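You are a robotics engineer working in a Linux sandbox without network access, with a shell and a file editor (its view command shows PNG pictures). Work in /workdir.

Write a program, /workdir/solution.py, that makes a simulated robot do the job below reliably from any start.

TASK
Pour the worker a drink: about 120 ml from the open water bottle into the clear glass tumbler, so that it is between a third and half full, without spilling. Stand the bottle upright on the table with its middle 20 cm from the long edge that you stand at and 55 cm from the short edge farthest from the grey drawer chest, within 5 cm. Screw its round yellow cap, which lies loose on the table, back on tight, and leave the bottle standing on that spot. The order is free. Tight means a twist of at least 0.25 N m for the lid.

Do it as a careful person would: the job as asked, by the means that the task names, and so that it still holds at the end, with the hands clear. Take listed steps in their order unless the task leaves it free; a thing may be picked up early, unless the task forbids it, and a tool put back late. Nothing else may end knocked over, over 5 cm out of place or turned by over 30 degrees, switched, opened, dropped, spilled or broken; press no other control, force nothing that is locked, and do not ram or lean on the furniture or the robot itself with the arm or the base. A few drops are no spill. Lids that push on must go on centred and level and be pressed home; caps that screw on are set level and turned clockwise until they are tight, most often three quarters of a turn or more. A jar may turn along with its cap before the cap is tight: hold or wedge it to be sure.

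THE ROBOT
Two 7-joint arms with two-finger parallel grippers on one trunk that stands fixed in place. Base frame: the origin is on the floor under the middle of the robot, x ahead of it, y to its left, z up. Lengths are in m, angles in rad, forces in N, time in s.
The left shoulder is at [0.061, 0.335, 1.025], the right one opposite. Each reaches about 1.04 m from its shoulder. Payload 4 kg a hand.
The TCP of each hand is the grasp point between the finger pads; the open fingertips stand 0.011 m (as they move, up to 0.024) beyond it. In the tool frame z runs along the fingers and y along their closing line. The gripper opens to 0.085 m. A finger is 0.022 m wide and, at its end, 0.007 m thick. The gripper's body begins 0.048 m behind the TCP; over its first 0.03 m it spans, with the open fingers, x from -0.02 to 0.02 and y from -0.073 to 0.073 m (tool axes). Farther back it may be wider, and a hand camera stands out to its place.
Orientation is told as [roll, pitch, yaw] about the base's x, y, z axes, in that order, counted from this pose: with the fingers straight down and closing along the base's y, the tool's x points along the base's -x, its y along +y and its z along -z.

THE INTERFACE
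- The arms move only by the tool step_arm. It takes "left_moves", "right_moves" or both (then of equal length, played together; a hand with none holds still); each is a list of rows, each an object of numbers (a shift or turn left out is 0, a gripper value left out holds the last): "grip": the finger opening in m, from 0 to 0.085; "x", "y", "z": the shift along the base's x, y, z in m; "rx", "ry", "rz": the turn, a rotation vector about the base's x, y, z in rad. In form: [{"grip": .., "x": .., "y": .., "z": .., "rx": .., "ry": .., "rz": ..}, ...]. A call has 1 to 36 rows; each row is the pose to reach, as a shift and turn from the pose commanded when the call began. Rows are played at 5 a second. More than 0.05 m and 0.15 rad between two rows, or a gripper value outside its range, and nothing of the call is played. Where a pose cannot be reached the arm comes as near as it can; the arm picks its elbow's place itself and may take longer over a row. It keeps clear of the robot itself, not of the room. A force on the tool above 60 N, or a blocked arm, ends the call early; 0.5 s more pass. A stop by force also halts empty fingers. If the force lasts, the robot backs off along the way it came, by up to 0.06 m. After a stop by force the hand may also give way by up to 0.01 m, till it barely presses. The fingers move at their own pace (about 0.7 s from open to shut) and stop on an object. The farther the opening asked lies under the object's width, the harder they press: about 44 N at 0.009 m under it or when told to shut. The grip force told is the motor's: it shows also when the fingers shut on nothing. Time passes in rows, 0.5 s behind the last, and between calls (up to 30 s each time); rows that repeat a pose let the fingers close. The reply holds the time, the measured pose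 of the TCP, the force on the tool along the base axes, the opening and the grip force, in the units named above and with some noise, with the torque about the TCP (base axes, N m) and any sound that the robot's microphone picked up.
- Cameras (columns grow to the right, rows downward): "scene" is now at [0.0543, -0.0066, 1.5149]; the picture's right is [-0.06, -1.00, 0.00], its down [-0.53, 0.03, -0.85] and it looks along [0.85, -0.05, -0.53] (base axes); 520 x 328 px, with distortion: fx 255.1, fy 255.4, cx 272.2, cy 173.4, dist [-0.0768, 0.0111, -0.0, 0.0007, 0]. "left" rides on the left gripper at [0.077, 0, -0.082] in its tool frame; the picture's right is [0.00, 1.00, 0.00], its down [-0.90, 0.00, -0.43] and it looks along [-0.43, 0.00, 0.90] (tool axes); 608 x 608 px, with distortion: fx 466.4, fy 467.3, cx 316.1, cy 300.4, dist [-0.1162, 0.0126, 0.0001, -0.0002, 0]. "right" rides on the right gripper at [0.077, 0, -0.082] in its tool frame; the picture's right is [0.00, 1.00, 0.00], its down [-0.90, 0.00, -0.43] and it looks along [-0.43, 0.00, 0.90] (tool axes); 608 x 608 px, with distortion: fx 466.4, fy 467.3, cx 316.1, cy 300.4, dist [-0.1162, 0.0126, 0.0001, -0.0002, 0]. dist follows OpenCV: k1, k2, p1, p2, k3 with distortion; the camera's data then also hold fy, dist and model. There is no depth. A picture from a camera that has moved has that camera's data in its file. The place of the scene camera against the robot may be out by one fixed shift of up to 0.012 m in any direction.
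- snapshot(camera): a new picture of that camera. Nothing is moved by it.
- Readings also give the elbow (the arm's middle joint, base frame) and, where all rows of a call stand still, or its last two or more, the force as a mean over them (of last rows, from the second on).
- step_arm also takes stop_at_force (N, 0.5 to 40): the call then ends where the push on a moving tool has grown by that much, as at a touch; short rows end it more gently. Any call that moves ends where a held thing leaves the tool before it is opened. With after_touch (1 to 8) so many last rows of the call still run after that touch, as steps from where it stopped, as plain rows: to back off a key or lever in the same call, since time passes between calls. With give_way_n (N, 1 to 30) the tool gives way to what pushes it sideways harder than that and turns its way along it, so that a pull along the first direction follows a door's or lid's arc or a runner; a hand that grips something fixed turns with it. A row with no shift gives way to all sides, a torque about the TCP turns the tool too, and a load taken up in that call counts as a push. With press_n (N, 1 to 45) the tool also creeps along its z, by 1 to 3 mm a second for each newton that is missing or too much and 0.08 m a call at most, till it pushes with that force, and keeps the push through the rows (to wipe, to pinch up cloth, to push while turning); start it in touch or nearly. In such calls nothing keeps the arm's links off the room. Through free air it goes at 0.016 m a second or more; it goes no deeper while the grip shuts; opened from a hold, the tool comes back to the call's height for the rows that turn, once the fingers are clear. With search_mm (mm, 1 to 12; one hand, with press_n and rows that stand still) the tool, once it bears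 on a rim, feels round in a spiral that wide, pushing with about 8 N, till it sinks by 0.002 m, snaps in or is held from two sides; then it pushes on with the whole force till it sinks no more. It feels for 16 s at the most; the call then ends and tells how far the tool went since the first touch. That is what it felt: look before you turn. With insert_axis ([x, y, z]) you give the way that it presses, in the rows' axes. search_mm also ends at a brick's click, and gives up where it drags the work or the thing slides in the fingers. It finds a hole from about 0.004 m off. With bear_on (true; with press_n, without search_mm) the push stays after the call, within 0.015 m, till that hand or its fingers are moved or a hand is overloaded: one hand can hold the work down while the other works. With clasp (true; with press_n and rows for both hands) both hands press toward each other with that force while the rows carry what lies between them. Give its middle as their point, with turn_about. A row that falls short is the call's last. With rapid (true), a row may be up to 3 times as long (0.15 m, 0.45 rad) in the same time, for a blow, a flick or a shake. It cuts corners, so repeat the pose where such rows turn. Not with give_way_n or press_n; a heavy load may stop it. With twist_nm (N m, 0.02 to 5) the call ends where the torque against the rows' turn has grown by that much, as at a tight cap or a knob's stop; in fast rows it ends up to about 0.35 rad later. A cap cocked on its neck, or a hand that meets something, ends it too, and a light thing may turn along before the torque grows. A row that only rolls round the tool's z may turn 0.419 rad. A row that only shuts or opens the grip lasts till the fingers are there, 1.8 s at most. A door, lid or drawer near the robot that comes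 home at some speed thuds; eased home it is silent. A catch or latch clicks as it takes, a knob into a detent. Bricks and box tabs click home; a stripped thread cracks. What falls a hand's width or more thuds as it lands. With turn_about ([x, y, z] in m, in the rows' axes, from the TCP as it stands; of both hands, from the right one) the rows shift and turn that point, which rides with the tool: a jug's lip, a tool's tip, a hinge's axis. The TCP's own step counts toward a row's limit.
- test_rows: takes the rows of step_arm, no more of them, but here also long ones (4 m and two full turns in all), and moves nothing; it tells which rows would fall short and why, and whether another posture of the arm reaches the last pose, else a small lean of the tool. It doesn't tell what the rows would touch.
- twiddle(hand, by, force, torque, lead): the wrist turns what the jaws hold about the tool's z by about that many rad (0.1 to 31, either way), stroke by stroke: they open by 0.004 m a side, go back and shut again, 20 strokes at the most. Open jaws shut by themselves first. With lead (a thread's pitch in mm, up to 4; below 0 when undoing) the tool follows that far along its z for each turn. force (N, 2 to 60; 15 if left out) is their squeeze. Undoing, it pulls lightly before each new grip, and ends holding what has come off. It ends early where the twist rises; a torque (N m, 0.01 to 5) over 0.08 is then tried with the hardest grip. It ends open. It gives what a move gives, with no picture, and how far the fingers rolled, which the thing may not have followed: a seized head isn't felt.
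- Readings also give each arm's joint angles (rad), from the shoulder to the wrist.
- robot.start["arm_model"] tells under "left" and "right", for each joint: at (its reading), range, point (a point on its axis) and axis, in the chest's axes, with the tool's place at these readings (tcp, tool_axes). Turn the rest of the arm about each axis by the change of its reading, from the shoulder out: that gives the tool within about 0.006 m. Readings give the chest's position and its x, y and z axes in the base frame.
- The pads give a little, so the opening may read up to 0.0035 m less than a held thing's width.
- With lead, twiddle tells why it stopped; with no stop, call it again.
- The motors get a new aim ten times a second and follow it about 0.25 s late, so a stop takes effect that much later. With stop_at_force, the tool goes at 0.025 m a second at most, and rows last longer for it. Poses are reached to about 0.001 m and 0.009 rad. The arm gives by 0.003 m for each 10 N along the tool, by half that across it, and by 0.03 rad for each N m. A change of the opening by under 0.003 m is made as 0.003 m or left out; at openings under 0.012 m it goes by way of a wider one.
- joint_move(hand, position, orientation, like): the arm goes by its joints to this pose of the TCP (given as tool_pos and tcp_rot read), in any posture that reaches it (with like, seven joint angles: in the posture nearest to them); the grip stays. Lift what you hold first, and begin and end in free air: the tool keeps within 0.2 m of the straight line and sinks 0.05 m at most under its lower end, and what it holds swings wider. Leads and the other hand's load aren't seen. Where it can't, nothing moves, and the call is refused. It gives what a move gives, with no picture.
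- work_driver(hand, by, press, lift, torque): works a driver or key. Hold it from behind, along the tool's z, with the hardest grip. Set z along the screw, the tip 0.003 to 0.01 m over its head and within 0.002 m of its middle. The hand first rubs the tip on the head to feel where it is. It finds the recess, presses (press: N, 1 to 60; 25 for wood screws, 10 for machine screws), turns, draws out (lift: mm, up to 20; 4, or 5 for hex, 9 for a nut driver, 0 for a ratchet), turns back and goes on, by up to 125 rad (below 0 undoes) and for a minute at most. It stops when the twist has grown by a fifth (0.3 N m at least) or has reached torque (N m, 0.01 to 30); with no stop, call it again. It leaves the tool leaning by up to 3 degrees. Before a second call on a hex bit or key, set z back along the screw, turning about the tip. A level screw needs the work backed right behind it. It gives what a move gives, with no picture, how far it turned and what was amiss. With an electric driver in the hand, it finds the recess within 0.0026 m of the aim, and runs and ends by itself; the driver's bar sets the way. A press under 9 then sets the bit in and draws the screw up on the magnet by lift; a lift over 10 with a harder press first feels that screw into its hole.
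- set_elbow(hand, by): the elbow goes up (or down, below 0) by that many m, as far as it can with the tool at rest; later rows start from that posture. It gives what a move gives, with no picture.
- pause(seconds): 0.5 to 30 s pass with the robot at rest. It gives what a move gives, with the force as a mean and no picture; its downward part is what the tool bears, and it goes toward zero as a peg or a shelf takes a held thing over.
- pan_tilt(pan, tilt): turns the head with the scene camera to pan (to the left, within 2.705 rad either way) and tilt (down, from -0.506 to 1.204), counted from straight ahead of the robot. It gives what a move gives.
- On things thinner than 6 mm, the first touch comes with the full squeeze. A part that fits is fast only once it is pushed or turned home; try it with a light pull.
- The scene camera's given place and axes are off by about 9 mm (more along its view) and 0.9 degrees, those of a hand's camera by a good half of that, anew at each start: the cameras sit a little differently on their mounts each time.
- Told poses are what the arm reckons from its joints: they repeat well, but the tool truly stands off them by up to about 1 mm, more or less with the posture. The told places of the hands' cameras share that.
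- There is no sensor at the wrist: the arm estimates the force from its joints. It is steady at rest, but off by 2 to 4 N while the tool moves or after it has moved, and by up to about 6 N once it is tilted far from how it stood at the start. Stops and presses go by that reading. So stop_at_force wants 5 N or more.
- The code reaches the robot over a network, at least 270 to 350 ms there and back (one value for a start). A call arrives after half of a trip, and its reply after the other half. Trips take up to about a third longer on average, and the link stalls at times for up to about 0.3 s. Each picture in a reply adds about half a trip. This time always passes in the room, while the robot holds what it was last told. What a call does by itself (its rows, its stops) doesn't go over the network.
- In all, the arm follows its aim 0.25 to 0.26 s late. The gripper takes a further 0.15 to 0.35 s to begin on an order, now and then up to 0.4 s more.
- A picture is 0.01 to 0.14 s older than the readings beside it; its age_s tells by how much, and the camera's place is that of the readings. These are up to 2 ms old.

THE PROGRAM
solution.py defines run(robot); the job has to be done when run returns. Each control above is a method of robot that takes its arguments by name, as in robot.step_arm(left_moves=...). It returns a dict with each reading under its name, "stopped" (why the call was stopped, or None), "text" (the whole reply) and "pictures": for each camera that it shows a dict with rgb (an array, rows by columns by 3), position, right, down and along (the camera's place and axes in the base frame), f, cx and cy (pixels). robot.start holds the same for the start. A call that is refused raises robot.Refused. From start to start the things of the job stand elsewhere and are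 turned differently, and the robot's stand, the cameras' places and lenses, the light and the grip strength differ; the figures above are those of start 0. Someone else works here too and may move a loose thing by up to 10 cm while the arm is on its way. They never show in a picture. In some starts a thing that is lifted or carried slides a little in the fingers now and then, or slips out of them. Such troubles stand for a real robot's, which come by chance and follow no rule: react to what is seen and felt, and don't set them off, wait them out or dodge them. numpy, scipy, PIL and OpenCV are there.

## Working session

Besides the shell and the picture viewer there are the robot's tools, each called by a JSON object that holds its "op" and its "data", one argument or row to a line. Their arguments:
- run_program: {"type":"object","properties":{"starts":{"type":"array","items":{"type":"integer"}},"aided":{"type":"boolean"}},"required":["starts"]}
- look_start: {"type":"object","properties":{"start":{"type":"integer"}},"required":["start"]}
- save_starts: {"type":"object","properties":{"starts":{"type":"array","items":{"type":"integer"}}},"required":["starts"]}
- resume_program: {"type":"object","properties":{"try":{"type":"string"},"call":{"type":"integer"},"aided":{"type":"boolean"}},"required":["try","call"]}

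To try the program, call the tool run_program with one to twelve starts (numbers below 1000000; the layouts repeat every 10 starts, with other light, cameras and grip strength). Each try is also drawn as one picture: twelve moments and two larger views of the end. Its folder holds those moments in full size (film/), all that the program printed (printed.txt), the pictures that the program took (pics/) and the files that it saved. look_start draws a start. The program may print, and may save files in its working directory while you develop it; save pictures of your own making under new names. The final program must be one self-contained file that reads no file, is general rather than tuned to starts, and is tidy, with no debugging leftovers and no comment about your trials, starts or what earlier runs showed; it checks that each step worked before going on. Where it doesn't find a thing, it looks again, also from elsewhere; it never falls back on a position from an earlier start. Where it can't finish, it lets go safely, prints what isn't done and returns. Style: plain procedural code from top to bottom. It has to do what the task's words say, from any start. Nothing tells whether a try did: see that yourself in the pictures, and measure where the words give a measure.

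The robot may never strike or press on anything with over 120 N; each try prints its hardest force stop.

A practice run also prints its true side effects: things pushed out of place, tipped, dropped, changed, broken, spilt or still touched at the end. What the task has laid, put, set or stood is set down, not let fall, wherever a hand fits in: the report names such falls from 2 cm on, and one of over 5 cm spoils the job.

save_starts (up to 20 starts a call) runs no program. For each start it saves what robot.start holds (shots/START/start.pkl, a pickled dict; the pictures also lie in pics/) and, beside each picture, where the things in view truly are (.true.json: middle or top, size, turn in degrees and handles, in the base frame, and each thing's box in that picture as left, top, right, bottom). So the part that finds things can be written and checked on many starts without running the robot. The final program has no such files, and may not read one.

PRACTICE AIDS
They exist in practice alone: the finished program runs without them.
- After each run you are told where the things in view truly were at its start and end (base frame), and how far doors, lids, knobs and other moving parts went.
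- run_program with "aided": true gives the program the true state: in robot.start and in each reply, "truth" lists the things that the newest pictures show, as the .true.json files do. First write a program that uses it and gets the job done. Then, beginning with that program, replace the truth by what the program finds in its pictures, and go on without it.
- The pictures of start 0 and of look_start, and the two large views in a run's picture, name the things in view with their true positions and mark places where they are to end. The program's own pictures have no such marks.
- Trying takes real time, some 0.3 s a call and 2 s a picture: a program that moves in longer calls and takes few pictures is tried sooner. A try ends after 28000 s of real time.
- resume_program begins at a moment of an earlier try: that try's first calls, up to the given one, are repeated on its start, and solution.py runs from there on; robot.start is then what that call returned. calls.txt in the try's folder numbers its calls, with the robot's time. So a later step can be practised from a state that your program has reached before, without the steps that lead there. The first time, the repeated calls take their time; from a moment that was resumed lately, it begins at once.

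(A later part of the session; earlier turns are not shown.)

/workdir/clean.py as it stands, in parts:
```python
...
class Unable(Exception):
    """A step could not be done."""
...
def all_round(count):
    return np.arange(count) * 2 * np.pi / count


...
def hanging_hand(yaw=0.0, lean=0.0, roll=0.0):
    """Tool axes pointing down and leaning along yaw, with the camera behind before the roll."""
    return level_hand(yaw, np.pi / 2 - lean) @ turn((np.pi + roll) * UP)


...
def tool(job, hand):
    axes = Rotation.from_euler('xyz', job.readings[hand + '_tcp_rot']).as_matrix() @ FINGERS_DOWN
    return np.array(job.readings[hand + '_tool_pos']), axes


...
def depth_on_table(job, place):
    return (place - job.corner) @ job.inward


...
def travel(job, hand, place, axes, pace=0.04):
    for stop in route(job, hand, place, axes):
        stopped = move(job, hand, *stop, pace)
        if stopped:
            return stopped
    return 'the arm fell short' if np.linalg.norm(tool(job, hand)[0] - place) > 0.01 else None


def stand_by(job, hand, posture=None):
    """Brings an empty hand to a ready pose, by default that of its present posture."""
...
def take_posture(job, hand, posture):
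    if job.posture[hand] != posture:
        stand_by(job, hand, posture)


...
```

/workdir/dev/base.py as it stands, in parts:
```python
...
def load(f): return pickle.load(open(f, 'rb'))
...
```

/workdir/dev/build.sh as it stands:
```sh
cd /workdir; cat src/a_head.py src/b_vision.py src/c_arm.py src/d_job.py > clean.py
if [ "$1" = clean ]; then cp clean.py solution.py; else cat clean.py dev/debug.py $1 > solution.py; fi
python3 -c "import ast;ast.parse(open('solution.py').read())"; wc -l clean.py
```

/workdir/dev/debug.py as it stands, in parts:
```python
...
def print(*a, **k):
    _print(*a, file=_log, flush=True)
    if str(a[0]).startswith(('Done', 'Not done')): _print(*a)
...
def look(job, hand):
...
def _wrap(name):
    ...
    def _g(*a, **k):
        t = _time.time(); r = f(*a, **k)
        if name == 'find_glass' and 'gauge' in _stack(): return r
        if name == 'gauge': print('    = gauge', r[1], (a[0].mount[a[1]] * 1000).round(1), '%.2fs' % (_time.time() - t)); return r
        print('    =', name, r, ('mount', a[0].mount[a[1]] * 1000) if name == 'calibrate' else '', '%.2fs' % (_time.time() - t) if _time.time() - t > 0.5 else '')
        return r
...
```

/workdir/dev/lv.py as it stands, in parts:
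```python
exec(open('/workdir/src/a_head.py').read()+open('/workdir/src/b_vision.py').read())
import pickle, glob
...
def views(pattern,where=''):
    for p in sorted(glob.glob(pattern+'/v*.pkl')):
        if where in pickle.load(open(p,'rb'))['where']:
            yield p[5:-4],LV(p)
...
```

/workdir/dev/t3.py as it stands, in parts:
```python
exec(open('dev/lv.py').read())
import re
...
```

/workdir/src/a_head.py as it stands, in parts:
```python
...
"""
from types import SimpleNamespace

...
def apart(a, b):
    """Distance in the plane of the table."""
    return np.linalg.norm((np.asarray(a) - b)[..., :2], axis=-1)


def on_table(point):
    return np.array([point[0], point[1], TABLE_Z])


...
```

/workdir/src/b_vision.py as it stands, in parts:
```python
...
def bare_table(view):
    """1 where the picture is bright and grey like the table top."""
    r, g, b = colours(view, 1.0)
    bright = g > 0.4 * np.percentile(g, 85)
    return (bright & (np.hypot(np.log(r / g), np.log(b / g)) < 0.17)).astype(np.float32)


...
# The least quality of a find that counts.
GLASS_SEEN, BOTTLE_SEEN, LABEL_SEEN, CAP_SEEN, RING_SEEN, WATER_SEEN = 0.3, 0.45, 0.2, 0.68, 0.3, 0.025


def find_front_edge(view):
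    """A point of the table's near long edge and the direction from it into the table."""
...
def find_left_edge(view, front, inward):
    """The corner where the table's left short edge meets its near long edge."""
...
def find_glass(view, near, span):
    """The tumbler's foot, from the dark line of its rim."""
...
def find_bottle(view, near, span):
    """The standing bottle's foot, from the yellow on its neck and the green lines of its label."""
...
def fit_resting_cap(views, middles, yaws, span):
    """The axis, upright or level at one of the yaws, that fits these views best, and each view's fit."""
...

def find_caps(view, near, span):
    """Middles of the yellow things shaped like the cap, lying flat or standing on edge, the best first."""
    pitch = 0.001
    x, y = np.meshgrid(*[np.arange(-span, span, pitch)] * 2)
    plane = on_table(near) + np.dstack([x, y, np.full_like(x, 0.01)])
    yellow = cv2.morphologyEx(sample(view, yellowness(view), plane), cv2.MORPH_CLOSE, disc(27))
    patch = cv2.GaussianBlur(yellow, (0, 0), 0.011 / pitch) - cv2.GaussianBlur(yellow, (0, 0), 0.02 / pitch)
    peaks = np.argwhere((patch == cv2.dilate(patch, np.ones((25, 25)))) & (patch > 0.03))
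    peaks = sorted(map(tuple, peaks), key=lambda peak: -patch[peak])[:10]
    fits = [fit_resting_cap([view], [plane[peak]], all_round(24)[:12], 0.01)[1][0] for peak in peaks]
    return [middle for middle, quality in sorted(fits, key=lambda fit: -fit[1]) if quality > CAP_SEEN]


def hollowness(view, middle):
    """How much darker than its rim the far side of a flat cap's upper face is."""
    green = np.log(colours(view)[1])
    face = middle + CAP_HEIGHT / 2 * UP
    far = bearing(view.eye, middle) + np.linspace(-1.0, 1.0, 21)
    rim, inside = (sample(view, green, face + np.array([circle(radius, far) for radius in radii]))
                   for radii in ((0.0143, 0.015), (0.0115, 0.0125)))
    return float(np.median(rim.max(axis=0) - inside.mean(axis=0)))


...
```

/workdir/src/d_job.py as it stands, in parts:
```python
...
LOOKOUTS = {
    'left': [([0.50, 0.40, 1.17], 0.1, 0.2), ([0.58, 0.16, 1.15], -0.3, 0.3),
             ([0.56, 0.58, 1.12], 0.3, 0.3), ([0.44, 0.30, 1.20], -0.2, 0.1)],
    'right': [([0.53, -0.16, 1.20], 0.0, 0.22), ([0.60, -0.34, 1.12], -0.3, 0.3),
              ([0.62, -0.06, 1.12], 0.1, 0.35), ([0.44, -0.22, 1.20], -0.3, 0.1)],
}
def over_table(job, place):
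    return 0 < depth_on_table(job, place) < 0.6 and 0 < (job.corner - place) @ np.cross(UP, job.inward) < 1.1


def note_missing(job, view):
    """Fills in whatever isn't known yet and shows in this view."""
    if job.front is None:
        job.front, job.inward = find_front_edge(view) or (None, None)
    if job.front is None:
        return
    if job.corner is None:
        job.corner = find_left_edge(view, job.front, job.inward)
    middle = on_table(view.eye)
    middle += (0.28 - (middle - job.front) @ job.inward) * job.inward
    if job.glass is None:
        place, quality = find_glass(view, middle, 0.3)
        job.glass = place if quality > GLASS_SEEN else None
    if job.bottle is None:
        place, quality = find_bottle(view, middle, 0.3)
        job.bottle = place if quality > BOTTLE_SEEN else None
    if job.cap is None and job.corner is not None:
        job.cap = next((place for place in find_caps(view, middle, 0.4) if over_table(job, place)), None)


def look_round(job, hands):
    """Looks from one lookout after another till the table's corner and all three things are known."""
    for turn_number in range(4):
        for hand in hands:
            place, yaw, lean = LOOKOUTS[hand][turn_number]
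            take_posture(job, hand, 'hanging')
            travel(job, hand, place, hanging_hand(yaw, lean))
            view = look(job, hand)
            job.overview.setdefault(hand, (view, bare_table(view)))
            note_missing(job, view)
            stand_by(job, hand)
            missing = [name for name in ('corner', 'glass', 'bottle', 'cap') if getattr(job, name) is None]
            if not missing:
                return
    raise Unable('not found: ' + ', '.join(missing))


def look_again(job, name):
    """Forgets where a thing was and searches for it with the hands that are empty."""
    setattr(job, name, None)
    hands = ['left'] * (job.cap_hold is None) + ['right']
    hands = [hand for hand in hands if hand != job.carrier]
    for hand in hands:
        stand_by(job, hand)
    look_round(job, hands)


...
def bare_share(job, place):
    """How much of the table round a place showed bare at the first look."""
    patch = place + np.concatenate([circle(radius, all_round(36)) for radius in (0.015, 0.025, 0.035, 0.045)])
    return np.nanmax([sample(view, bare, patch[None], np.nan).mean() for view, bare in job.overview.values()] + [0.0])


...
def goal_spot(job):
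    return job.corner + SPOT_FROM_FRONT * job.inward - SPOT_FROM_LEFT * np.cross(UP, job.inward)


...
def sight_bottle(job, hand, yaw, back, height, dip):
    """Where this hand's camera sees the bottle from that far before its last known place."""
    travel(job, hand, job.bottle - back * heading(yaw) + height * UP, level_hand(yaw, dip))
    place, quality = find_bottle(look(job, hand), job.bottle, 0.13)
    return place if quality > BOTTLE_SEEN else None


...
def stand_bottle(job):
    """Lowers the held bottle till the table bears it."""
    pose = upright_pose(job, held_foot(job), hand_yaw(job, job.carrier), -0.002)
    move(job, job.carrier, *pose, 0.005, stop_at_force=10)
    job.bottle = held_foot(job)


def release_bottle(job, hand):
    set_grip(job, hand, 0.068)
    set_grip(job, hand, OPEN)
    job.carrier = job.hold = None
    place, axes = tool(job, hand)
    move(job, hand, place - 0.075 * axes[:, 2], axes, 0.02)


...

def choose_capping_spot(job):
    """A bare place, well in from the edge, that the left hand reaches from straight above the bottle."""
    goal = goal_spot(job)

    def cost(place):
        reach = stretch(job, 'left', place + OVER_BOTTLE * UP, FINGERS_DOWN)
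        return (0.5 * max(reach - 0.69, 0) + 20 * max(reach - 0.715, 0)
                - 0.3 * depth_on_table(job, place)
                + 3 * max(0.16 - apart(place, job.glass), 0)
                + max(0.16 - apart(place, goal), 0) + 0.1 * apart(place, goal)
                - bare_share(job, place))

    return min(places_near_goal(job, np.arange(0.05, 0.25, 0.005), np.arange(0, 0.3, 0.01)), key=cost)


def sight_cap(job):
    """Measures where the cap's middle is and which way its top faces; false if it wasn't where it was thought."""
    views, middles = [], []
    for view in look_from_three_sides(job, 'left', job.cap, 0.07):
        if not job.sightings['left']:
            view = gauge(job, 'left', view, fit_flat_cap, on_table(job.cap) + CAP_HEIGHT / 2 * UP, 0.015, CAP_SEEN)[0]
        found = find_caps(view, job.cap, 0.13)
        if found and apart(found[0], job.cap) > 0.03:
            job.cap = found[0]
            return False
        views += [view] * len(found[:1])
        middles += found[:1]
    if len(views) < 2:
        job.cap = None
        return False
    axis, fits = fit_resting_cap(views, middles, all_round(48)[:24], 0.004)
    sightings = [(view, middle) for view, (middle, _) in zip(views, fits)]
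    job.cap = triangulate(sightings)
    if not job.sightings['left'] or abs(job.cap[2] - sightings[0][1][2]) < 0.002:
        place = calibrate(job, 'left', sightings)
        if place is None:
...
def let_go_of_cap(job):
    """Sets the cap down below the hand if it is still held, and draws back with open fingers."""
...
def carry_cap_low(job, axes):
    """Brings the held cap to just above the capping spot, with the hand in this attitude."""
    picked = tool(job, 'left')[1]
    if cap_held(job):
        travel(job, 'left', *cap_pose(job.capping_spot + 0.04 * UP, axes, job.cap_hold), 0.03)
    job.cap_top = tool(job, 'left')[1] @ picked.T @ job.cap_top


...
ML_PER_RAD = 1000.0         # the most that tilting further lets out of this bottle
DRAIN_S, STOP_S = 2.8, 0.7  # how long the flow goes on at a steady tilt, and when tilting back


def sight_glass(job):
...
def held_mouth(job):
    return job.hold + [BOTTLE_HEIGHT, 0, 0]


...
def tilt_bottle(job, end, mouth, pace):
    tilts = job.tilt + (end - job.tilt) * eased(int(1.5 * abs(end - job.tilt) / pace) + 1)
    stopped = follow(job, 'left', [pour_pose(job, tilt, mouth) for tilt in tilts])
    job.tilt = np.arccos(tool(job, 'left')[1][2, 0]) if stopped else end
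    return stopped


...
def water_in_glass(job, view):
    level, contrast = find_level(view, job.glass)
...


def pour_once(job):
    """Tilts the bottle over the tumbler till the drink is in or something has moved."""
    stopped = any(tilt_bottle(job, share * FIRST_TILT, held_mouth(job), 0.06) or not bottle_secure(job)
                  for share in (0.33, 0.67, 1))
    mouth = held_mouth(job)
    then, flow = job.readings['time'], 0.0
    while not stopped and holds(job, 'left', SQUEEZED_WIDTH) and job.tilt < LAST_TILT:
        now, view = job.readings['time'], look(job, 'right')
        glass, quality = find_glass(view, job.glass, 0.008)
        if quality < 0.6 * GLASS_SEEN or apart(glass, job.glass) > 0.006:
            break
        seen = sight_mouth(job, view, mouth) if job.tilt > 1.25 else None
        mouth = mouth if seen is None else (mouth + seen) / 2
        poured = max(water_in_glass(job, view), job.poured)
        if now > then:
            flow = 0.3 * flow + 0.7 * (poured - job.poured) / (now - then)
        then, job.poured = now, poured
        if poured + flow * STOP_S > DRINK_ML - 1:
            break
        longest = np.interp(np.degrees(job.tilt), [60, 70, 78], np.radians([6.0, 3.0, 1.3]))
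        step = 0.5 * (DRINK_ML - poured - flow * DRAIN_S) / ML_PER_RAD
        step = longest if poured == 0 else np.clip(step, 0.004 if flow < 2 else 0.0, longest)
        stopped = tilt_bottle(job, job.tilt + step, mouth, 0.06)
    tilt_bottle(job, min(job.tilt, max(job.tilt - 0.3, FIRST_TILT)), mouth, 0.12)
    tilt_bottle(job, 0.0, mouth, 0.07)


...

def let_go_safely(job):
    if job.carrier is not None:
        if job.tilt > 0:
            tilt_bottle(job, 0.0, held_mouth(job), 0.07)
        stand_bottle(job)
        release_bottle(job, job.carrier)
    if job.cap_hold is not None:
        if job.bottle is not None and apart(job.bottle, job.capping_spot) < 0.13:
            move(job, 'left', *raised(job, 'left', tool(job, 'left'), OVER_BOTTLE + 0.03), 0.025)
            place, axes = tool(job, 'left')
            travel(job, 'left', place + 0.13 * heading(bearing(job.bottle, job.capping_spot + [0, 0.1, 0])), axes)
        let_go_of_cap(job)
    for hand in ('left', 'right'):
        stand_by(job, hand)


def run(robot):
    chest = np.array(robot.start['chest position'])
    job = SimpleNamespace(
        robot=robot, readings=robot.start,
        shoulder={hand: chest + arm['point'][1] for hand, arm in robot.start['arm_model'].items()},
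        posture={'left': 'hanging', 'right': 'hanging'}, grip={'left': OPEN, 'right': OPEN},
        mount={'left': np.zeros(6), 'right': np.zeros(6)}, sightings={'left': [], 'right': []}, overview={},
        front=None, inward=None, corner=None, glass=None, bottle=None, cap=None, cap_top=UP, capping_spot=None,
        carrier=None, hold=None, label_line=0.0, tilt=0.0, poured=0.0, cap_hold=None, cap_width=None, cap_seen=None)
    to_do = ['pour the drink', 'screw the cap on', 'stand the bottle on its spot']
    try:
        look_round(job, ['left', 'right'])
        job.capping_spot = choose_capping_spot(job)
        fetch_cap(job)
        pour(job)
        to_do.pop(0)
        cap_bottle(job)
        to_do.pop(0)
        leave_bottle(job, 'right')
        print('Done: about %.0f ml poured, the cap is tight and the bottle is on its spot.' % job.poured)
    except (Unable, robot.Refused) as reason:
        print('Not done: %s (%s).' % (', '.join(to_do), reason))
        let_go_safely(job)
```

```bash
cd /workdir; cat > dev/moved.py <<'E'
import sys,glob,pickle,numpy as np
for r in sorted(glob.glob(sys.argv[1])):
    last={}; out=[]
    for p in sorted(glob.glob(r+'/v*.pkl')):
        m=pickle.load(open(p,'rb'))
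        for k,t in m['truth'].items():
            c=np.array(t['centre'])
            held=(m['state']['hold'] is not None) if k=='water bottle' else (m['state']['cap_hold'] is not None) if k=='lid' else False
            if k in last and not last[k][1] and not held and np.linalg.norm(c-last[k][0])>0.008: out.append('%s %s %s %s->%s'%(p[-8:-4],m['where'].split('/')[-1],k,last[k][0],c))
            last[k]=(c,held)
        if m['state']['hold'] is not None and 'water bottle' in last: last['water bottle']=(last['water bottle'][0],True)
        if m['state']['cap_hold'] is not None and 'lid' in last: last['lid']=(last['lid'][0],True)
    print(r[5:],*[o for o in out if 'lid' not in o or ', 0.9' not in o and ' 0.9' not in o[-8:]],sep='\n    ')
E
python3 dev/moved.py 'runs/01[3678]*'
```

```text
013_start1
013_start2
    v007 look_from_three_sides lid [0.77  0.22  0.756]->[0.68  0.25  0.756]
016_start0
    v007 look_from_three_sides lid [0.82  0.22  0.756]->[0.681 0.241 0.756]
016_start2
    v007 look_from_three_sides lid [0.77  0.22  0.756]->[0.68  0.25  0.756]
016_start3
    v007 look_from_three_sides lid [0.77  0.22  0.756]->[0.68  0.259 0.756]
016_start4
    v007 look_from_three_sides lid [0.82  0.22  0.756]->[0.68  0.243 0.756]
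016_start5
    v007 look_from_three_sides lid [0.77  0.22  0.756]->[0.682 0.252 0.756]
016_start6
    v007 look_from_three_sides lid [0.77  0.27  0.756]->[0.688 0.306 0.756]
017_start1
017_start3
    v007 look_from_three_sides lid [0.77  0.22  0.756]->[0.679 0.26  0.756]
017_start4
    v007 look_from_three_sides lid [0.82  0.22  0.756]->[0.679 0.244 0.756]
017_start7
    v007 look_from_three_sides lid [0.72  0.17  0.756]->[0.675 0.22  0.756]
017_start8
    v007 look_from_three_sides lid [0.77  0.22  0.756]->[0.681 0.254 0.756]
017_start9
    v007 look_from_three_sides lid [0.72  0.27  0.756]->[0.686 0.32  0.756]
018_start10
    v007 look_from_three_sides lid [0.82  0.22  0.756]->[0.684 0.263 0.756]
018_start12
    v007 look_from_three_sides lid [0.77  0.22  0.756]->[0.686 0.254 0.756]
018_start15
    v007 look_from_three_sides lid [0.77  0.22  0.756]->[0.679 0.258 0.756]
018_start16
    v007 look_from_three_sides lid [0.77  0.27  0.756]->[0.685 0.296 0.756]
018_start8
    v007 look_from_three_sides lid [0.77  0.22  0.756]->[0.68  0.254 0.756]
018_start9
    v007 look_from_three_sides lid [0.72  0.27  0.756]->[0.687 0.318 0.756]
```

```bash
cd /workdir; python3 - <<'E'
def sub(path, a, b):
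    s=open(path).read(); assert s.count(a)==1, (path, a, s.count(a)); open(path,'w').write(s.replace(a,b))
D='src/d_job.py'
s=open('src/a_head.py').read()
s='''"""Pours a drink from the water bottle, screws its cap on and stands it on its spot.

The hand cameras find the table's corner, the tumbler, the bottle and the cap.  The left hand
lays the cap where it can reach it from straight above, takes the bottle from the side and pours
while the right camera watches the water level.  Then the right hand holds the bottle on the
table while the left one screws the cap on, and stands it on the spot.
"""
'''+s[s.index('from types'):]
open('src/a_head.py','w').write(s)
sub(D,"DRAIN_S, STOP_S = 2.8, 0.7  # how long the flow goes on at a steady tilt, and when tilting back\n",
"DRAIN_S, STOP_S = 2.8, 0.7  # how long the flow goes on at a steady tilt, and when tilting back\nRIPPLE_ML = 3.0             # how much fuller the tumbler looks while the stream runs\n")
sub(D,"        poured = max(water_in_glass(job, view), job.poured)\n","        poured = max(water_in_glass(job, view) - RIPPLE_ML, job.poured)\n")
sub(D,"""        step = longest if poured == 0 else np.clip(step, 0.004 if flow < 2 else 0.0, longest)
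        stopped = tilt_bottle(job, job.tilt + step, mouth, 0.06)
""","""        dry = poured == 0 or job.tilt < job.poured_at - 0.05
        step = longest if dry else np.clip(step, 0.004 if flow < 2 else 0.0, longest)
        stopped = tilt_bottle(job, job.tilt + step, mouth, 0.06)
    job.poured_at = max(job.poured_at, job.tilt)
""")
sub(D,"tilt=0.0, poured=0.0, cap_hold=None, cap_width=None, cap_seen=None)","tilt=0.0, poured=0.0, poured_at=0.0,\n        cap_hold=None, cap_width=None, cap_seen=None)")
sub(D,'''def choose_capping_spot(job):
    """A bare place, well in from the edge, that the left hand reaches from straight above the bottle."""
    goal = goal_spot(job)

''','''def choose_capping_spot(job, bottle):
    """A bare place, well in from the edge and beside the bottle's, that the left hand reaches from high above."""
''')
sub(D,"max(0.16 - apart(place, goal), 0) + 0.1 * apart(place, goal)","max(0.16 - apart(place, bottle), 0) + 0.1 * apart(place, bottle)")
sub(D,"job.capping_spot = choose_capping_spot(job)\n","job.capping_spot = choose_capping_spot(job, goal_spot(job))\n")
s=open(D).read()
a=s.index("def let_go_safely"); b=s.index("def run(robot)")
s=s[:a]+'''def let_go_safely(job):
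    """Sets down whatever is held and draws the hands back."""
    if job.carrier is not None:
        if job.tilt > 0:
            tilt_bottle(job, 0.0, held_mouth(job), 0.07)
        stand_bottle(job)
        release_bottle(job, job.carrier)
    stand_by(job, 'right')
    if job.cap_hold is not None:
        job.capping_spot = choose_capping_spot(job, goal_spot(job) if job.bottle is None else job.bottle)
        carry_cap_low(job, tool(job, 'left')[1])
        let_go_of_cap(job)
    stand_by(job, 'left')


'''+s[b:]
s=s.replace("""        let_go_safely(job)
""","""        with suppress(robot.Refused):
            let_go_safely(job)
""")
open(D,'w').write(s)
sub('src/a_head.py',"from types import","from contextlib import suppress\nfrom types import")
E
sh dev/build.sh
cat > dev/margins.py <<'E'
exec(open('dev/lv.py').read())
import sys
CAP_SEEN=0.0
src=open('src/b_vision.py').read()
exec(src[src.index('def find_caps'):src.index('def hollowness')].replace('[middle for middle, quality in','[(middle,quality) for middle, quality in'))
for r in sorted(glob.glob(sys.argv[1])):
    out=[]
    for n,(p,v) in enumerate(views(r,'look_round')):
        if n>1: break
        t=v.picture['truth']; mid=on_table(v.eye); mid[0]=0.83
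        f=find_caps(v,mid,0.4); c=t.get('lid')
        tr=[q for m,q in f if c and apart(m,c['centre'])<0.025]; fa=[q for m,q in f if not(c and apart(m,c['centre'])<0.025)]
        out.append('cap %s/%.2f'%('%.2f'%max(tr) if tr else ' -- ',max(fa+[0])))
        for nm,fn in (('tumbler',find_glass),('water bottle',find_bottle)):
            pl,q=fn(v,mid,0.3); ok=nm in t and apart(pl,t[nm]['centre'])<0.025
            out.append('%s%s%.2f'%(nm[0],'+' if ok else '-',q))
        out.append('|')
    print(r[5:].ljust(14),*out)
E
python3 dev/margins.py 'runs/01[678]*'
```

```text
1371 clean.py
016_start0     cap  -- /0.96 t-0.16 w-0.23 | cap  -- /0.95 t+0.68 w+0.57 |
016_start2     cap  -- /0.98 t-0.20 w-0.20 | cap  -- /0.97 t+0.70 w+0.55 |
016_start3     cap  -- /0.98 t-0.20 w-0.26 | cap  -- /0.77 t+0.73 w+0.61 |
016_start4     cap  -- /0.96 t-0.14 w-0.19 | cap  -- /0.99 t+0.78 w+0.81 |
016_start5     cap  -- /0.98 t-0.18 w-0.22 | cap  -- /0.96 t+0.61 w+0.66 |
016_start6     cap  -- /0.97 t-0.21 w-0.39 | cap  -- /0.59 t+0.77 w+0.66 |
017_start1     cap  -- /0.96 t-0.18 w-0.28 | cap 0.29/0.64 t+0.81 w+0.55 |
017_start3     cap  -- /0.98 t-0.20 w-0.27 | cap  -- /0.81 t+0.72 w+0.62 |
017_start4     cap  -- /0.96 t-0.14 w-0.19 | cap  -- /0.99 t+0.78 w+0.80 |
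017_start7     cap  -- /0.97 t-0.14 w-0.19 | cap  -- /0.98 t+0.83 w+0.61 |
017_start8     cap  -- /0.96 t-0.18 w-0.23 | cap  -- /0.93 t+0.64 w+0.60 |
017_start9     cap  -- /0.96 t-0.24 w-0.33 | cap  -- /0.64 t+0.60 w+0.65 |
018_start10    cap  -- /0.97 t-0.16 w-0.20 | cap  -- /0.97 t+0.75 w+0.63 |
018_start12    cap  -- /0.99 t-0.18 w-0.20 | cap  -- /0.97 t+0.65 w+0.61 |
018_start15    cap  -- /0.98 t-0.19 w-0.20 | cap  -- /0.68 t+0.71 w+0.71 |
018_start16    cap  -- /0.95 t-0.22 w-0.32 | cap  -- /0.59 t+0.80 w+0.69 |
018_start8     cap  -- /0.96 t-0.18 w-0.23 | cap  -- /0.93 t+0.63 w+0.58 |
018_start9     cap  -- /0.96 t-0.24 w-0.33 | cap  -- /0.64 t+0.59 w+0.65 |
```

```bash
cd /workdir; sed -i "s/c=t.get('lid')/c=next(w.picture['truth']['lid'] for _,w in views(r) if 'lid' in w.picture['truth'])/" dev/margins.py; python3 dev/margins.py 'runs/01[678]*'
```

```text
016_start0     cap 0.96/0.58 t-0.16 w-0.23 | cap 0.95/0.59 t+0.68 w+0.57 |
016_start2     cap 0.98/0.63 t-0.20 w-0.20 | cap 0.97/0.62 t+0.70 w+0.55 |
016_start3     cap 0.98/0.61 t-0.20 w-0.26 | cap 0.77/0.64 t+0.73 w+0.61 |
016_start4     cap 0.96/0.58 t-0.14 w-0.19 | cap 0.99/0.56 t+0.78 w+0.81 |
016_start5     cap 0.98/0.60 t-0.18 w-0.22 | cap 0.96/0.60 t+0.61 w+0.66 |
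016_start6     cap 0.97/0.60 t-0.21 w-0.39 | cap  -- /0.59 t+0.77 w+0.66 |
017_start1     cap 0.96/0.64 t-0.18 w-0.28 | cap 0.29/0.64 t+0.81 w+0.55 |
017_start3     cap 0.98/0.61 t-0.20 w-0.27 | cap 0.81/0.64 t+0.72 w+0.62 |
017_start4     cap 0.96/0.58 t-0.14 w-0.19 | cap 0.99/0.55 t+0.78 w+0.80 |
017_start7     cap 0.97/0.58 t-0.14 w-0.19 | cap 0.98/0.36 t+0.83 w+0.61 |
017_start8     cap 0.96/0.59 t-0.18 w-0.23 | cap 0.93/0.64 t+0.64 w+0.60 |
017_start9     cap 0.96/0.60 t-0.24 w-0.33 | cap  -- /0.64 t+0.60 w+0.65 |
018_start10    cap 0.97/0.59 t-0.16 w-0.20 | cap 0.97/0.59 t+0.75 w+0.63 |
018_start12    cap 0.99/0.62 t-0.18 w-0.20 | cap 0.97/0.63 t+0.65 w+0.61 |
018_start15    cap 0.98/0.63 t-0.19 w-0.20 | cap 0.68/0.64 t+0.71 w+0.71 |
018_start16    cap 0.95/0.59 t-0.22 w-0.32 | cap  -- /0.59 t+0.80 w+0.69 |
018_start8     cap 0.96/0.59 t-0.18 w-0.23 | cap 0.93/0.64 t+0.63 w+0.58 |
018_start9     cap 0.96/0.60 t-0.24 w-0.33 | cap  -- /0.64 t+0.59 w+0.65 |
```

```bash
cd /workdir; python3 - <<'E'
def sub(path, a, b):
    s=open(path).read(); assert s.count(a)==1, (path, a, s.count(a)); open(path,'w').write(s.replace(a,b))
D='src/d_job.py'; B='src/b_vision.py'
s=open(D).read()
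a=s.index("def note_missing"); b=s.index("def look_again")
s=s[:a]+'''def note_missing(job, views):
    """Fills in whatever isn't known yet and shows in these views."""
    for view in views:
        if job.front is None:
            job.front, job.inward = find_front_edge(view) or (None, None)
        if job.front is not None and job.corner is None:
            job.corner = find_left_edge(view, job.front, job.inward)
    if job.corner is None:
        return
    searches = [(view, on_table(view.eye) + (0.28 - depth_on_table(job, view.eye)) * job.inward) for view in views]
    if job.glass is None:
        job.glass = best_find([find_glass(view, middle, 0.3) for view, middle in searches], GLASS_SEEN)
    if job.bottle is None:
        job.bottle = best_find([find_bottle(view, middle, 0.3) for view, middle in searches], BOTTLE_SEEN)
    if job.cap is None:
        finds = [find for view, middle in searches for find in find_caps(view, middle, 0.4)]
        job.cap = best_find([find for find in finds if over_table(job, find[0])], CAP_SEEN)


def look_round(job, hands):
    """Looks from one lookout after another till the table's corner and all three things are known."""
    for lookouts in zip(*(LOOKOUTS[hand] for hand in hands)):
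        views = []
        for hand, (place, yaw, lean) in zip(hands, lookouts):
            take_posture(job, hand, 'hanging')
            travel(job, hand, place, hanging_hand(yaw, lean))
            views.append(look(job, hand))
            stand_by(job, hand)
        job.overview = job.overview or [(view, bare_table(view)) for view in views]
        note_missing(job, views)
        missing = [name for name in ('corner', 'glass', 'bottle', 'cap') if getattr(job, name) is None]
        if not missing:
            return
    raise Unable('not found: ' + ', '.join(missing))


'''+s[b:]
open(D,'w').write(s)
sub(D,"in job.overview.values()]","in job.overview]")
sub(D,"overview={},","overview=None,")
sub(D,'''        found = find_caps(view, job.cap, 0.13)
        if found and apart(found[0], job.cap) > 0.03:
            job.cap = found[0]
            return False
        views += [view] * len(found[:1])
        middles += found[:1]
''','''        middle = best_find(find_caps(view, job.cap, 0.13), CAP_SEEN)
        if middle is None:
            continue
        if apart(middle, job.cap) > 0.03:
            job.cap = middle
            return False
        views.append(view)
        middles.append(middle)
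''')
sub(D,'''    place, quality = find_bottle(look(job, hand), job.bottle, 0.13)
    return place if quality > BOTTLE_SEEN else None
''','''    return best_find([find_bottle(look(job, hand), job.bottle, 0.13)], BOTTLE_SEEN)
''')
sub(B,'''"""Middles of the yellow things shaped like the cap, lying flat or standing on edge, the best first."""''','''"""The middles of yellow patches, each with how well it fits a cap lying flat or standing on edge."""''')
sub(B,'''    fits = [fit_resting_cap([view], [plane[peak]], all_round(24)[:12], 0.01)[1][0] for peak in peaks]
    return [middle for middle, quality in sorted(fits, key=lambda fit: -fit[1]) if quality > CAP_SEEN]
''','''    return [fit_resting_cap([view], [plane[peak]], all_round(24)[:12], 0.01)[1][0] for peak in peaks]
''')
sub(B,'''0.3, 0.45, 0.2, 0.68, 0.3, 0.025

''','''0.3, 0.45, 0.2, 0.7, 0.3, 0.025


def best_find(finds, enough):
    """Of places with their qualities the best place, or None if none is good enough."""
    return max([(None, enough), *finds], key=lambda find: find[1])[0]

''')
sub('dev/debug.py',"        if name == 'gauge':","        if name == 'find_caps': print('    = find_caps', sorted(r, key=lambda f: -f[1])[:2]); return r\n        if name == 'gauge':")
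E
sh dev/build.sh
```

```text
1375 clean.py
```

{"op": "run_program", "data": {
  "starts": [21,23,24,27,28,29,30,32,35,36,41,43],
  "aided": true
}}

```text
start 21: the program ran to its end; ended at 454 s after 253 calls; force stops 0; side effects: none; picture: runs/019_start21/film.png
truly, at the start (base frame, m): water bottle middle [0.715, 0.009, 0.856], turned 100.0 degrees; tumbler middle [0.655, -0.247, 0.796], turned 76.0 degrees; table marking spot top [0.75, 0.23, 0.75], turned -90.0 degrees
truly, at the end (base frame, m): water bottle middle [0.7, 0.092, 0.856], turned 109.0 degrees; tumbler middle [0.655, -0.247, 0.796], turned 76.0 degrees; table marking spot top [0.75, 0.23, 0.75], turned -90.0 degrees; lid middle [0.7, 0.092, 0.96], turned 4.0 degrees; left marking template middle [0.565, 0.375, 0.759], turned -5.0 degrees; left insole middle [0.601, 0.397, 0.755], turned -3.0 degrees; pen middle [0.574, 0.158, 0.755], turned -63.0 degrees; marked left insole middle [0.889, -0.203, 0.818], turned 177.0 degrees; marked left insole middle [0.895, -0.206, 0.824], turned 176.0 degrees; left insole middle [0.643, 0.521, 0.791], turned 0.0 degrees; marked left insole middle [0.882, -0.196, 0.805], turned -179.0 degrees; left insole middle [0.637, 0.523, 0.785], turned 0.0 degrees; marked left insole middle [0.895, -0.201, 0.812], turned 177.0 degrees; left insole middle [0.636, 0.539, 0.78], turned -2.0 degrees; marked left insole middle [0.896, -0.193, 0.799], turned -180.0 degrees; marked left insole middle [0.891, -0.191, 0.793], turned -179.0 degrees
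Done: about 116 ml poured, the cap is tight and the bottle is on its spot.

start 23: the program ran to its end; ended at 427 s after 235 calls; force stops 0; side effects: none; picture: runs/019_start23/film.png
truly, at the start (base frame, m): water bottle middle [0.772, -0.044, 0.856], turned 133.0 degrees; tumbler middle [0.708, -0.262, 0.796], turned -158.0 degrees; table marking spot top [0.8, 0.23, 0.75], turned -90.0 degrees
truly, at the end (base frame, m): water bottle middle [0.75, 0.101, 0.856], turned 136.0 degrees; tumbler middle [0.708, -0.262, 0.796], turned -158.0 degrees; table marking spot top [0.8, 0.23, 0.75], turned -90.0 degrees; lid middle [0.75, 0.101, 0.96], turned -15.0 degrees; left marking template middle [0.615, 0.375, 0.759], turned -5.0 degrees; left insole middle [0.651, 0.397, 0.755], turned -3.0 degrees; pen middle [0.624, 0.158, 0.755], turned -63.0 degrees; left insole middle [0.693, 0.521, 0.791], turned 0.0 degrees; left insole middle [0.687, 0.523, 0.785], turned 0.0 degrees
Done: about 121 ml poured, the cap is tight and the bottle is on its spot.

start 24: the program ran to its end; ended at 631 s after 342 calls; force stops 0; side effects: none; picture: runs/019_start24/film.png
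truly, at the start (base frame, m): water bottle middle [0.82, -0.01, 0.856], turned -90.0 degrees; tumbler middle [0.729, -0.269, 0.796], turned 18.0 degrees; table marking spot top [0.85, 0.23, 0.75], turned -90.0 degrees
truly, at the end (base frame, m): water bottle middle [0.804, 0.101, 0.856], turned -103.0 degrees; tumbler middle [0.729, -0.269, 0.796], turned 18.0 degrees; table marking spot top [0.85, 0.23, 0.75], turned -90.0 degrees; lid middle [0.804, 0.101, 0.96], turned -9.0 degrees; left marking template middle [0.665, 0.375, 0.759], turned -5.0 degrees; left insole middle [0.701, 0.397, 0.755], turned -3.0 degrees; pen middle [0.674, 0.158, 0.755], turned -63.0 degrees
Done: about 117 ml poured, the cap is tight and the bottle is on its spot.

start 27: the program ran to its end; ended at 1361 s after 677 calls; force stops 0; side effects: none; picture: runs/019_start27/film.png
truly, at the start (base frame, m): water bottle middle [0.701, -0.13, 0.856], turned 117.0 degrees; tumbler middle [0.613, -0.33, 0.796], turned -71.0 degrees; table marking spot top [0.75, 0.18, 0.75], turned -90.0 degrees
truly, at the end (base frame, m): water bottle middle [0.699, 0.046, 0.856], turned 136.0 degrees; tumbler middle [0.613, -0.33, 0.796], turned -71.0 degrees; table marking spot top [0.75, 0.18, 0.75], turned -90.0 degrees; lid middle [0.699, 0.046, 0.96], turned -28.0 degrees; left marking template middle [0.565, 0.325, 0.759], turned -5.0 degrees; left insole middle [0.601, 0.347, 0.755], turned -3.0 degrees; left insole middle [0.643, 0.471, 0.791], turned 0.0 degrees; left insole middle [0.637, 0.473, 0.785], turned 0.0 degrees; left insole middle [0.636, 0.489, 0.78], turned -2.0 degrees; left insole middle [0.629, 0.504, 0.774], turned -4.0 degrees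; marked left insole middle [0.889, -0.253, 0.818], turned 177.0 degrees; marked left insole middle [0.895, -0.256, 0.824], turned 176.0 degrees; left insole middle [0.623, 0.516, 0.767], turned -6.0 degrees; marked left insole middle [0.882, -0.246, 0.805], turned -179.0 degrees; marked left insole middle [0.895, -0.251, 0.812], turned 177.0 degrees; left insole middle [0.619, 0.527, 0.761], turned -6.0 degrees
Done: about 120 ml poured, the cap is tight and the bottle is on its spot.

start 28: the program ran to its end; ended at 445 s after 245 calls; force stops 0; side effects: none; picture: runs/019_start28/film.png
truly, at the start (base frame, m): water bottle middle [0.755, -0.097, 0.856], turned 81.0 degrees; tumbler middle [0.69, -0.19, 0.796], turned -90.0 degrees; table marking spot top [0.8, 0.23, 0.75], turned -90.0 degrees
truly, at the end (base frame, m): water bottle middle [0.746, 0.095, 0.856], turned 135.0 degrees; tumbler middle [0.69, -0.19, 0.796], turned -90.0 degrees; table marking spot top [0.8, 0.23, 0.75], turned -90.0 degrees; lid middle [0.746, 0.095, 0.96], turned -9.0 degrees; left marking template middle [0.615, 0.375, 0.759], turned -5.0 degrees; left insole middle [0.651, 0.397, 0.755], turned -3.0 degrees; pen middle [0.624, 0.158, 0.755], turned -63.0 degrees; left insole middle [0.693, 0.521, 0.791], turned 0.0 degrees; left insole middle [0.687, 0.523, 0.785], turned 0.0 degrees
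Done: about 126 ml poured, the cap is tight and the bottle is on its spot.

start 29: the program ran to its end; ended at 423 s after 229 calls; force stops 0; side effects: none; picture: runs/019_start29/film.png
truly, at the start (base frame, m): water bottle middle [0.714, 0.015, 0.856], turned 69.0 degrees; tumbler middle [0.615, -0.17, 0.796], turned -35.0 degrees; table marking spot top [0.75, 0.28, 0.75], turned -90.0 degrees; pen middle [0.574, 0.208, 0.755], turned -63.0 degrees
truly, at the end (base frame, m): water bottle middle [0.705, 0.144, 0.856], turned 81.0 degrees; tumbler middle [0.615, -0.17, 0.796], turned -35.0 degrees; table marking spot top [0.75, 0.28, 0.75], turned -90.0 degrees; lid middle [0.705, 0.144, 0.96], turned -6.0 degrees; left marking template middle [0.565, 0.425, 0.759], turned -5.0 degrees; pen middle [0.574, 0.208, 0.755], turned -63.0 degrees; left insole middle [0.601, 0.447, 0.755], turned -3.0 degrees; marked left insole middle [0.889, -0.153, 0.818], turned 177.0 degrees; marked left insole middle [0.895, -0.156, 0.824], turned 176.0 degrees; marked left insole middle [0.882, -0.146, 0.805], turned -179.0 degrees; marked left insole middle [0.895, -0.151, 0.812], turned 177.0 degrees; marked left insole middle [0.896, -0.143, 0.799], turned -180.0 degrees; marked left insole middle [0.891, -0.141, 0.793], turned -179.0 degrees; left insole middle [0.643, 0.571, 0.791], turned 0.0 degrees; marked left insole middle [0.9, -0.137, 0.787], turned -177.0 degrees; left insole middle [0.637, 0.573, 0.785], turned 0.0 degrees
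Done: about 120 ml poured, the cap is tight and the bottle is on its spot.

start 30: the program ran to its end; ended at 721 s after 385 calls; force stops 0; side effects: none; picture: runs/019_start30/film.png
truly, at the start (base frame, m): water bottle middle [0.803, -0.036, 0.856], turned 128.0 degrees; tumbler middle [0.714, -0.185, 0.796], turned -122.0 degrees; table marking spot top [0.85, 0.23, 0.75], turned -90.0 degrees; pen middle [0.674, 0.158, 0.755], turned -63.0 degrees
truly, at the end (base frame, m): water bottle middle [0.792, 0.094, 0.856], turned 136.0 degrees; tumbler middle [0.714, -0.185, 0.796], turned -122.0 degrees; table marking spot top [0.85, 0.23, 0.75], turned -90.0 degrees; lid middle [0.792, 0.094, 0.96], turned -22.0 degrees; left marking template middle [0.665, 0.375, 0.759], turned -5.0 degrees; left insole middle [0.701, 0.397, 0.755], turned -3.0 degrees; pen middle [0.674, 0.158, 0.755], turned -63.0 degrees
Done: about 120 ml poured, the cap is tight and the bottle is on its spot.

start 32: the program ran to its end; ended at 420 s after 232 calls; force stops 0; side effects: none; picture: runs/019_start32/film.png
truly, at the start (base frame, m): water bottle middle [0.771, -0.048, 0.856], turned -174.0 degrees; tumbler middle [0.701, -0.227, 0.796], turned -118.0 degrees; table marking spot top [0.8, 0.23, 0.75], turned -90.0 degrees
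truly, at the end (base frame, m): water bottle middle [0.749, 0.101, 0.856], turned -165.0 degrees; tumbler middle [0.701, -0.227, 0.796], turned -118.0 degrees; table marking spot top [0.8, 0.23, 0.75], turned -90.0 degrees; lid middle [0.749, 0.101, 0.96], turned -12.0 degrees; left marking template middle [0.615, 0.375, 0.759], turned -5.0 degrees; left insole middle [0.651, 0.397, 0.755], turned -3.0 degrees; pen middle [0.624, 0.158, 0.755], turned -63.0 degrees; left insole middle [0.693, 0.521, 0.791], turned 0.0 degrees; left insole middle [0.687, 0.523, 0.785], turned 0.0 degrees
Done: about 120 ml poured, the cap is tight and the bottle is on its spot.

start 35: the program ran to its end; ended at 431 s after 224 calls; force stops 0; side effects: none; picture: runs/019_start35/film.png
truly, at the start (base frame, m): water bottle middle [0.757, -0.011, 0.856], turned 13.0 degrees; tumbler middle [0.702, -0.18, 0.796], turned 164.0 degrees; table marking spot top [0.8, 0.23, 0.75], turned -90.0 degrees; pen middle [0.624, 0.158, 0.755], turned -63.0 degrees; left marking template middle [0.615, 0.375, 0.759], turned -5.0 degrees
truly, at the end (base frame, m): water bottle middle [0.741, 0.091, 0.856], turned 16.0 degrees; tumbler middle [0.702, -0.18, 0.796], turned 164.0 degrees; table marking spot top [0.8, 0.23, 0.75], turned -90.0 degrees; lid middle [0.741, 0.091, 0.96], turned -15.0 degrees; left marking template middle [0.615, 0.375, 0.759], turned -5.0 degrees; left insole middle [0.651, 0.397, 0.755], turned -3.0 degrees; pen middle [0.624, 0.158, 0.755], turned -63.0 degrees; left insole middle [0.693, 0.521, 0.791], turned 0.0 degrees; left insole middle [0.687, 0.523, 0.785], turned 0.0 degrees
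Done: about 120 ml poured, the cap is tight and the bottle is on its spot.

start 36: the program ran to its end; ended at 432 s after 229 calls; force stops 0; side effects: none; picture: runs/019_start36/film.png
truly, at the start (base frame, m): water bottle middle [0.765, 0.019, 0.856], turned 100.0 degrees; tumbler middle [0.68, -0.129, 0.796], turned -80.0 degrees; table marking spot top [0.8, 0.28, 0.75], turned -90.0 degrees
truly, at the end (base frame, m): water bottle middle [0.75, 0.153, 0.856], turned 110.0 degrees; tumbler middle [0.68, -0.129, 0.796], turned -80.0 degrees; table marking spot top [0.8, 0.28, 0.75], turned -90.0 degrees; lid middle [0.75, 0.153, 0.96], turned -12.0 degrees; left marking template middle [0.615, 0.425, 0.759], turned -5.0 degrees; pen middle [0.624, 0.208, 0.755], turned -63.0 degrees; left insole middle [0.651, 0.447, 0.755], turned -3.0 degrees
Done: about 122 ml poured, the cap is tight and the bottle is on its spot.

start 41: the program ran to its end; ended at 436 s after 239 calls; force stops 0; side effects: none; picture: runs/019_start41/film.png
truly, at the start (base frame, m): water bottle middle [0.715, 0.009, 0.856], turned 100.0 degrees; tumbler middle [0.655, -0.247, 0.796], turned 76.0 degrees; table marking spot top [0.75, 0.23, 0.75], turned -90.0 degrees; pen middle [0.574, 0.158, 0.755], turned -63.0 degrees; left marking template middle [0.565, 0.375, 0.759], turned -5.0 degrees
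truly, at the end (base frame, m): water bottle middle [0.695, 0.103, 0.856], turned 108.0 degrees; tumbler middle [0.655, -0.247, 0.796], turned 76.0 degrees; table marking spot top [0.75, 0.23, 0.75], turned -90.0 degrees; lid middle [0.695, 0.103, 0.96], turned -5.0 degrees; left marking template middle [0.565, 0.375, 0.759], turned -5.0 degrees; left insole middle [0.601, 0.397, 0.755], turned -3.0 degrees; pen middle [0.574, 0.158, 0.755], turned -63.0 degrees; marked left insole middle [0.889, -0.203, 0.818], turned 177.0 degrees; marked left insole middle [0.895, -0.206, 0.824], turned 176.0 degrees; left insole middle [0.643, 0.521, 0.791], turned 0.0 degrees; marked left insole middle [0.882, -0.196, 0.805], turned -179.0 degrees; left insole middle [0.637, 0.523, 0.785], turned 0.0 degrees; marked left insole middle [0.895, -0.201, 0.812], turned 177.0 degrees; left insole middle [0.636, 0.539, 0.78], turned -2.0 degrees; marked left insole middle [0.896, -0.193, 0.799], turned -180.0 degrees; marked left insole middle [0.891, -0.191, 0.793], turned -179.0 degrees
Done: about 116 ml poured, the cap is tight and the bottle is on its spot.

start 43: the program ran to its end; ended at 443 s after 234 calls; force stops 0; side effects: none; picture: runs/019_start43/film.png
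truly, at the start (base frame, m): water bottle middle [0.772, -0.044, 0.856], turned 133.0 degrees; tumbler middle [0.708, -0.262, 0.796], turned -158.0 degrees; table marking spot top [0.8, 0.23, 0.75], turned -90.0 degrees
truly, at the end (base frame, m): water bottle middle [0.754, 0.099, 0.856], turned 102.0 degrees; tumbler middle [0.708, -0.262, 0.796], turned -158.0 degrees; table marking spot top [0.8, 0.23, 0.75], turned -90.0 degrees; lid middle [0.754, 0.099, 0.96], turned -49.0 degrees; left marking template middle [0.615, 0.375, 0.759], turned -5.0 degrees; left insole middle [0.651, 0.397, 0.755], turned -3.0 degrees; pen middle [0.624, 0.158, 0.755], turned -63.0 degrees; left insole middle [0.693, 0.521, 0.791], turned 0.0 degrees; left insole middle [0.687, 0.523, 0.785], turned 0.0 degrees
Done: about 120 ml poured, the cap is tight and the bottle is on its spot.
```

```bash
cd /workdir; python3 dev/ev.py 'runs/019*' | grep -v Done | sed -E 's/slide [-0-9.]+ q0.[34][0-9], /s /g' | cut -c1-700; python3 dev/moved.py 'runs/019*' | grep -v "v007"; grep -h "cap_in_fingers [-0-9]" runs/019_start27/log.txt | cut -c1-50 | tr '\n' ' '
```

```text
019_start21 looks 2 level ['0.0465', '0.0553'] tilt 89.2 | bring, lB 59.2@9.9, rB 57.2@13.1, s rB 57.2@10.7, press z0.9825, twiddle z0.9795 4.538 , 
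019_start23 looks 2 level ['0.0480', '0.0607'] tilt 89.6 | bring, lB 56.9@13.9, rB 57.1@14.4, press z0.9827, twiddle z0.98 4.538 , 
019_start24 looks 2 level ['0.0467', '0.0560'] tilt 89.0 | bring, lB 58.9@10.5, s s s s s s s lB 56.4@14.4, rB 58.9@11.0, s s s s s s s s s s s s s s s rB 58.4@12.6, s s s s s s s press z0.9832, twiddle z0.9798 4.538 , s s s s s s 
019_start27 looks 2 level ['0.0477', '0.0728'] tilt 89.3 | bring, lB 59.2@8.9, rB 58.1@10.2, 
   320.1 l cap_bottle/lift_cap/move z1.0086 STOP the held thing left the tool; the commanded pose is now the measu HEARD heard: thud
  , LIFT_CAP-FAIL, SIGHT_CAP-FAIL, bring, rB 58.4@9.2, rB 56.0@16.3, LIFT_CAP-FAIL, rB 56.7@10.5, 
   723.7 l cap_bottle/lift_cap/move z1.0398 STOP the held thing left the tool; the commanded pose is now the measu HEARD heard: thud, thud
  , LIFT_CAP-FAIL, SIGHT_CAP-FAIL, 
   776.0 l carry_cap_low/travel/move z0.8108 STOP the held thing left the tool; the commanded pose is now the measu
  , bring, tip_c, bring, rB 57.7@8.9, 
   978.0 l cap_bottle/lift_cap/move z1.0395 STOP the held thing left the tool; the commanded pose is now the measu HEARD heard: thud
  , LIFT_CAP-FAIL, tip_c, bring, 
   1142.1 l tip_cap_over/pick_cap/move z0.8003 STOP the held thing left the tool; the commanded pose is now the measu
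  , PICK_CAP-FAIL, tip_c, rB 56.7@8.8, s rB 55.3@15.0, press z0.9798, twiddle z0.9776 4.538 , 
019_start28 looks 2 level ['0.0492', '0.0711'] tilt 89.6 | bring, lB 58.5@10.7, s s s s s rB 55.9@13.6, s s s s press z0.9894, press z0.983 [-0.0008, -0.0013, -0.0063], twiddle z0.9801 4.538 , s s s s 
019_start29 looks 2 level ['0.0475', '0.0677'] tilt 89.3 | bring, lB 58.8@9.7, rB 56.3@13.4, s press z0.9854, twiddle z0.9757 4.8 , 
019_start30 looks 2 level ['0.0477', '0.0601'] tilt 89.1 | bring, lB 61.2@12.4, rB 56.4@14.6, rB 56.4@14.1, LIFT_CAP-FAIL, rB 56.1@15.0, slide -5.5 q0.29, press z0.9823, twiddle z0.979 4.538 , rB 56.1@15.7, 
019_start32 looks 2 level ['0.0475', '0.0688'] tilt 89.1 | bring, lB 58.3@9.5, rB 56.0@12.0, press z0.9821, twiddle z0.9791 4.538 , 
019_start35 looks 2 level ['0.0477', '0.0675'] tilt 89.1 | bring, lB 56.7@14.6, rB 57.3@12.3, press z0.9885, press z0.9825 [0.0032, -0.0003, -0.0059], twiddle z0.9799 4.538 , 
019_start36 looks 2 level ['0.0482', '0.0608'] tilt 89.7 | 
   51.5 l carry_cap_low/travel/move z0.8108 STOP the held thing left the tool; the commanded pose is now the measu
  , bring, lB 57.3@14.9, rB 57.3@13.3, press z0.9828, twiddle z0.9807 4.363 , 
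019_start41 looks 2 level ['0.0465', '0.0709'] tilt 89.4 | bring, lB 58.3@9.8, rB 56.4@13.2, press z0.983, twiddle z0.9801 4.538 , 
019_start43 looks 2 level ['0.0477', '0.0636'] tilt 89.3 | bring, lB 56.3@13.4, s rB 58.9@9.5, press z0.9821, twiddle z0.979 4.852 , 
019_start21
019_start23
019_start24
019_start27
    v073 look_from_three_sides lid [0.65  0.161 0.756]->[0.675 0.207 0.756]
    v128 look_from_three_sides lid [0.603 0.188 0.756]->[0.679 0.207 0.756]
    v132 look_from_three_sides lid [0.679 0.207 0.756]->[0.68  0.209 0.766]
    v136 look_from_three_sides lid [0.68  0.209 0.766]->[0.691 0.202 0.756]
    v151 look_from_three_sides lid [0.671 0.208 0.756]->[0.678 0.206 0.766]
    v159 look_from_three_sides lid [0.678 0.207 0.766]->[0.668 0.214 0.756]
019_start28
019_start29
019_start30
019_start32
019_start35
019_start36
019_start41
019_start43
    = cap_in_fingers 0.0004814389005962139  1.65s     = cap_in_fingers 0.0005922478063942946  1.53s     = cap_in_fingers 1.795465038072161e-05  1.53s     = cap_in_fingers -0.003537122170494122  1.77s     = cap_in_fingers 0.0006065166191728255  1.29s     = cap_in_fingers -0.001957106093520057  1.28s     = cap_in_fingers 0.0013499688518823912  1.02s     = cap_in_fingers 0.0006920002172825046  1.43s     = cap_in_fingers -0.0009109864288227034  1.33s     = cap_in_fingers -0.00022346682336466631  1.39     = cap_in_fingers -0.00047055341342236835  2.47 
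```

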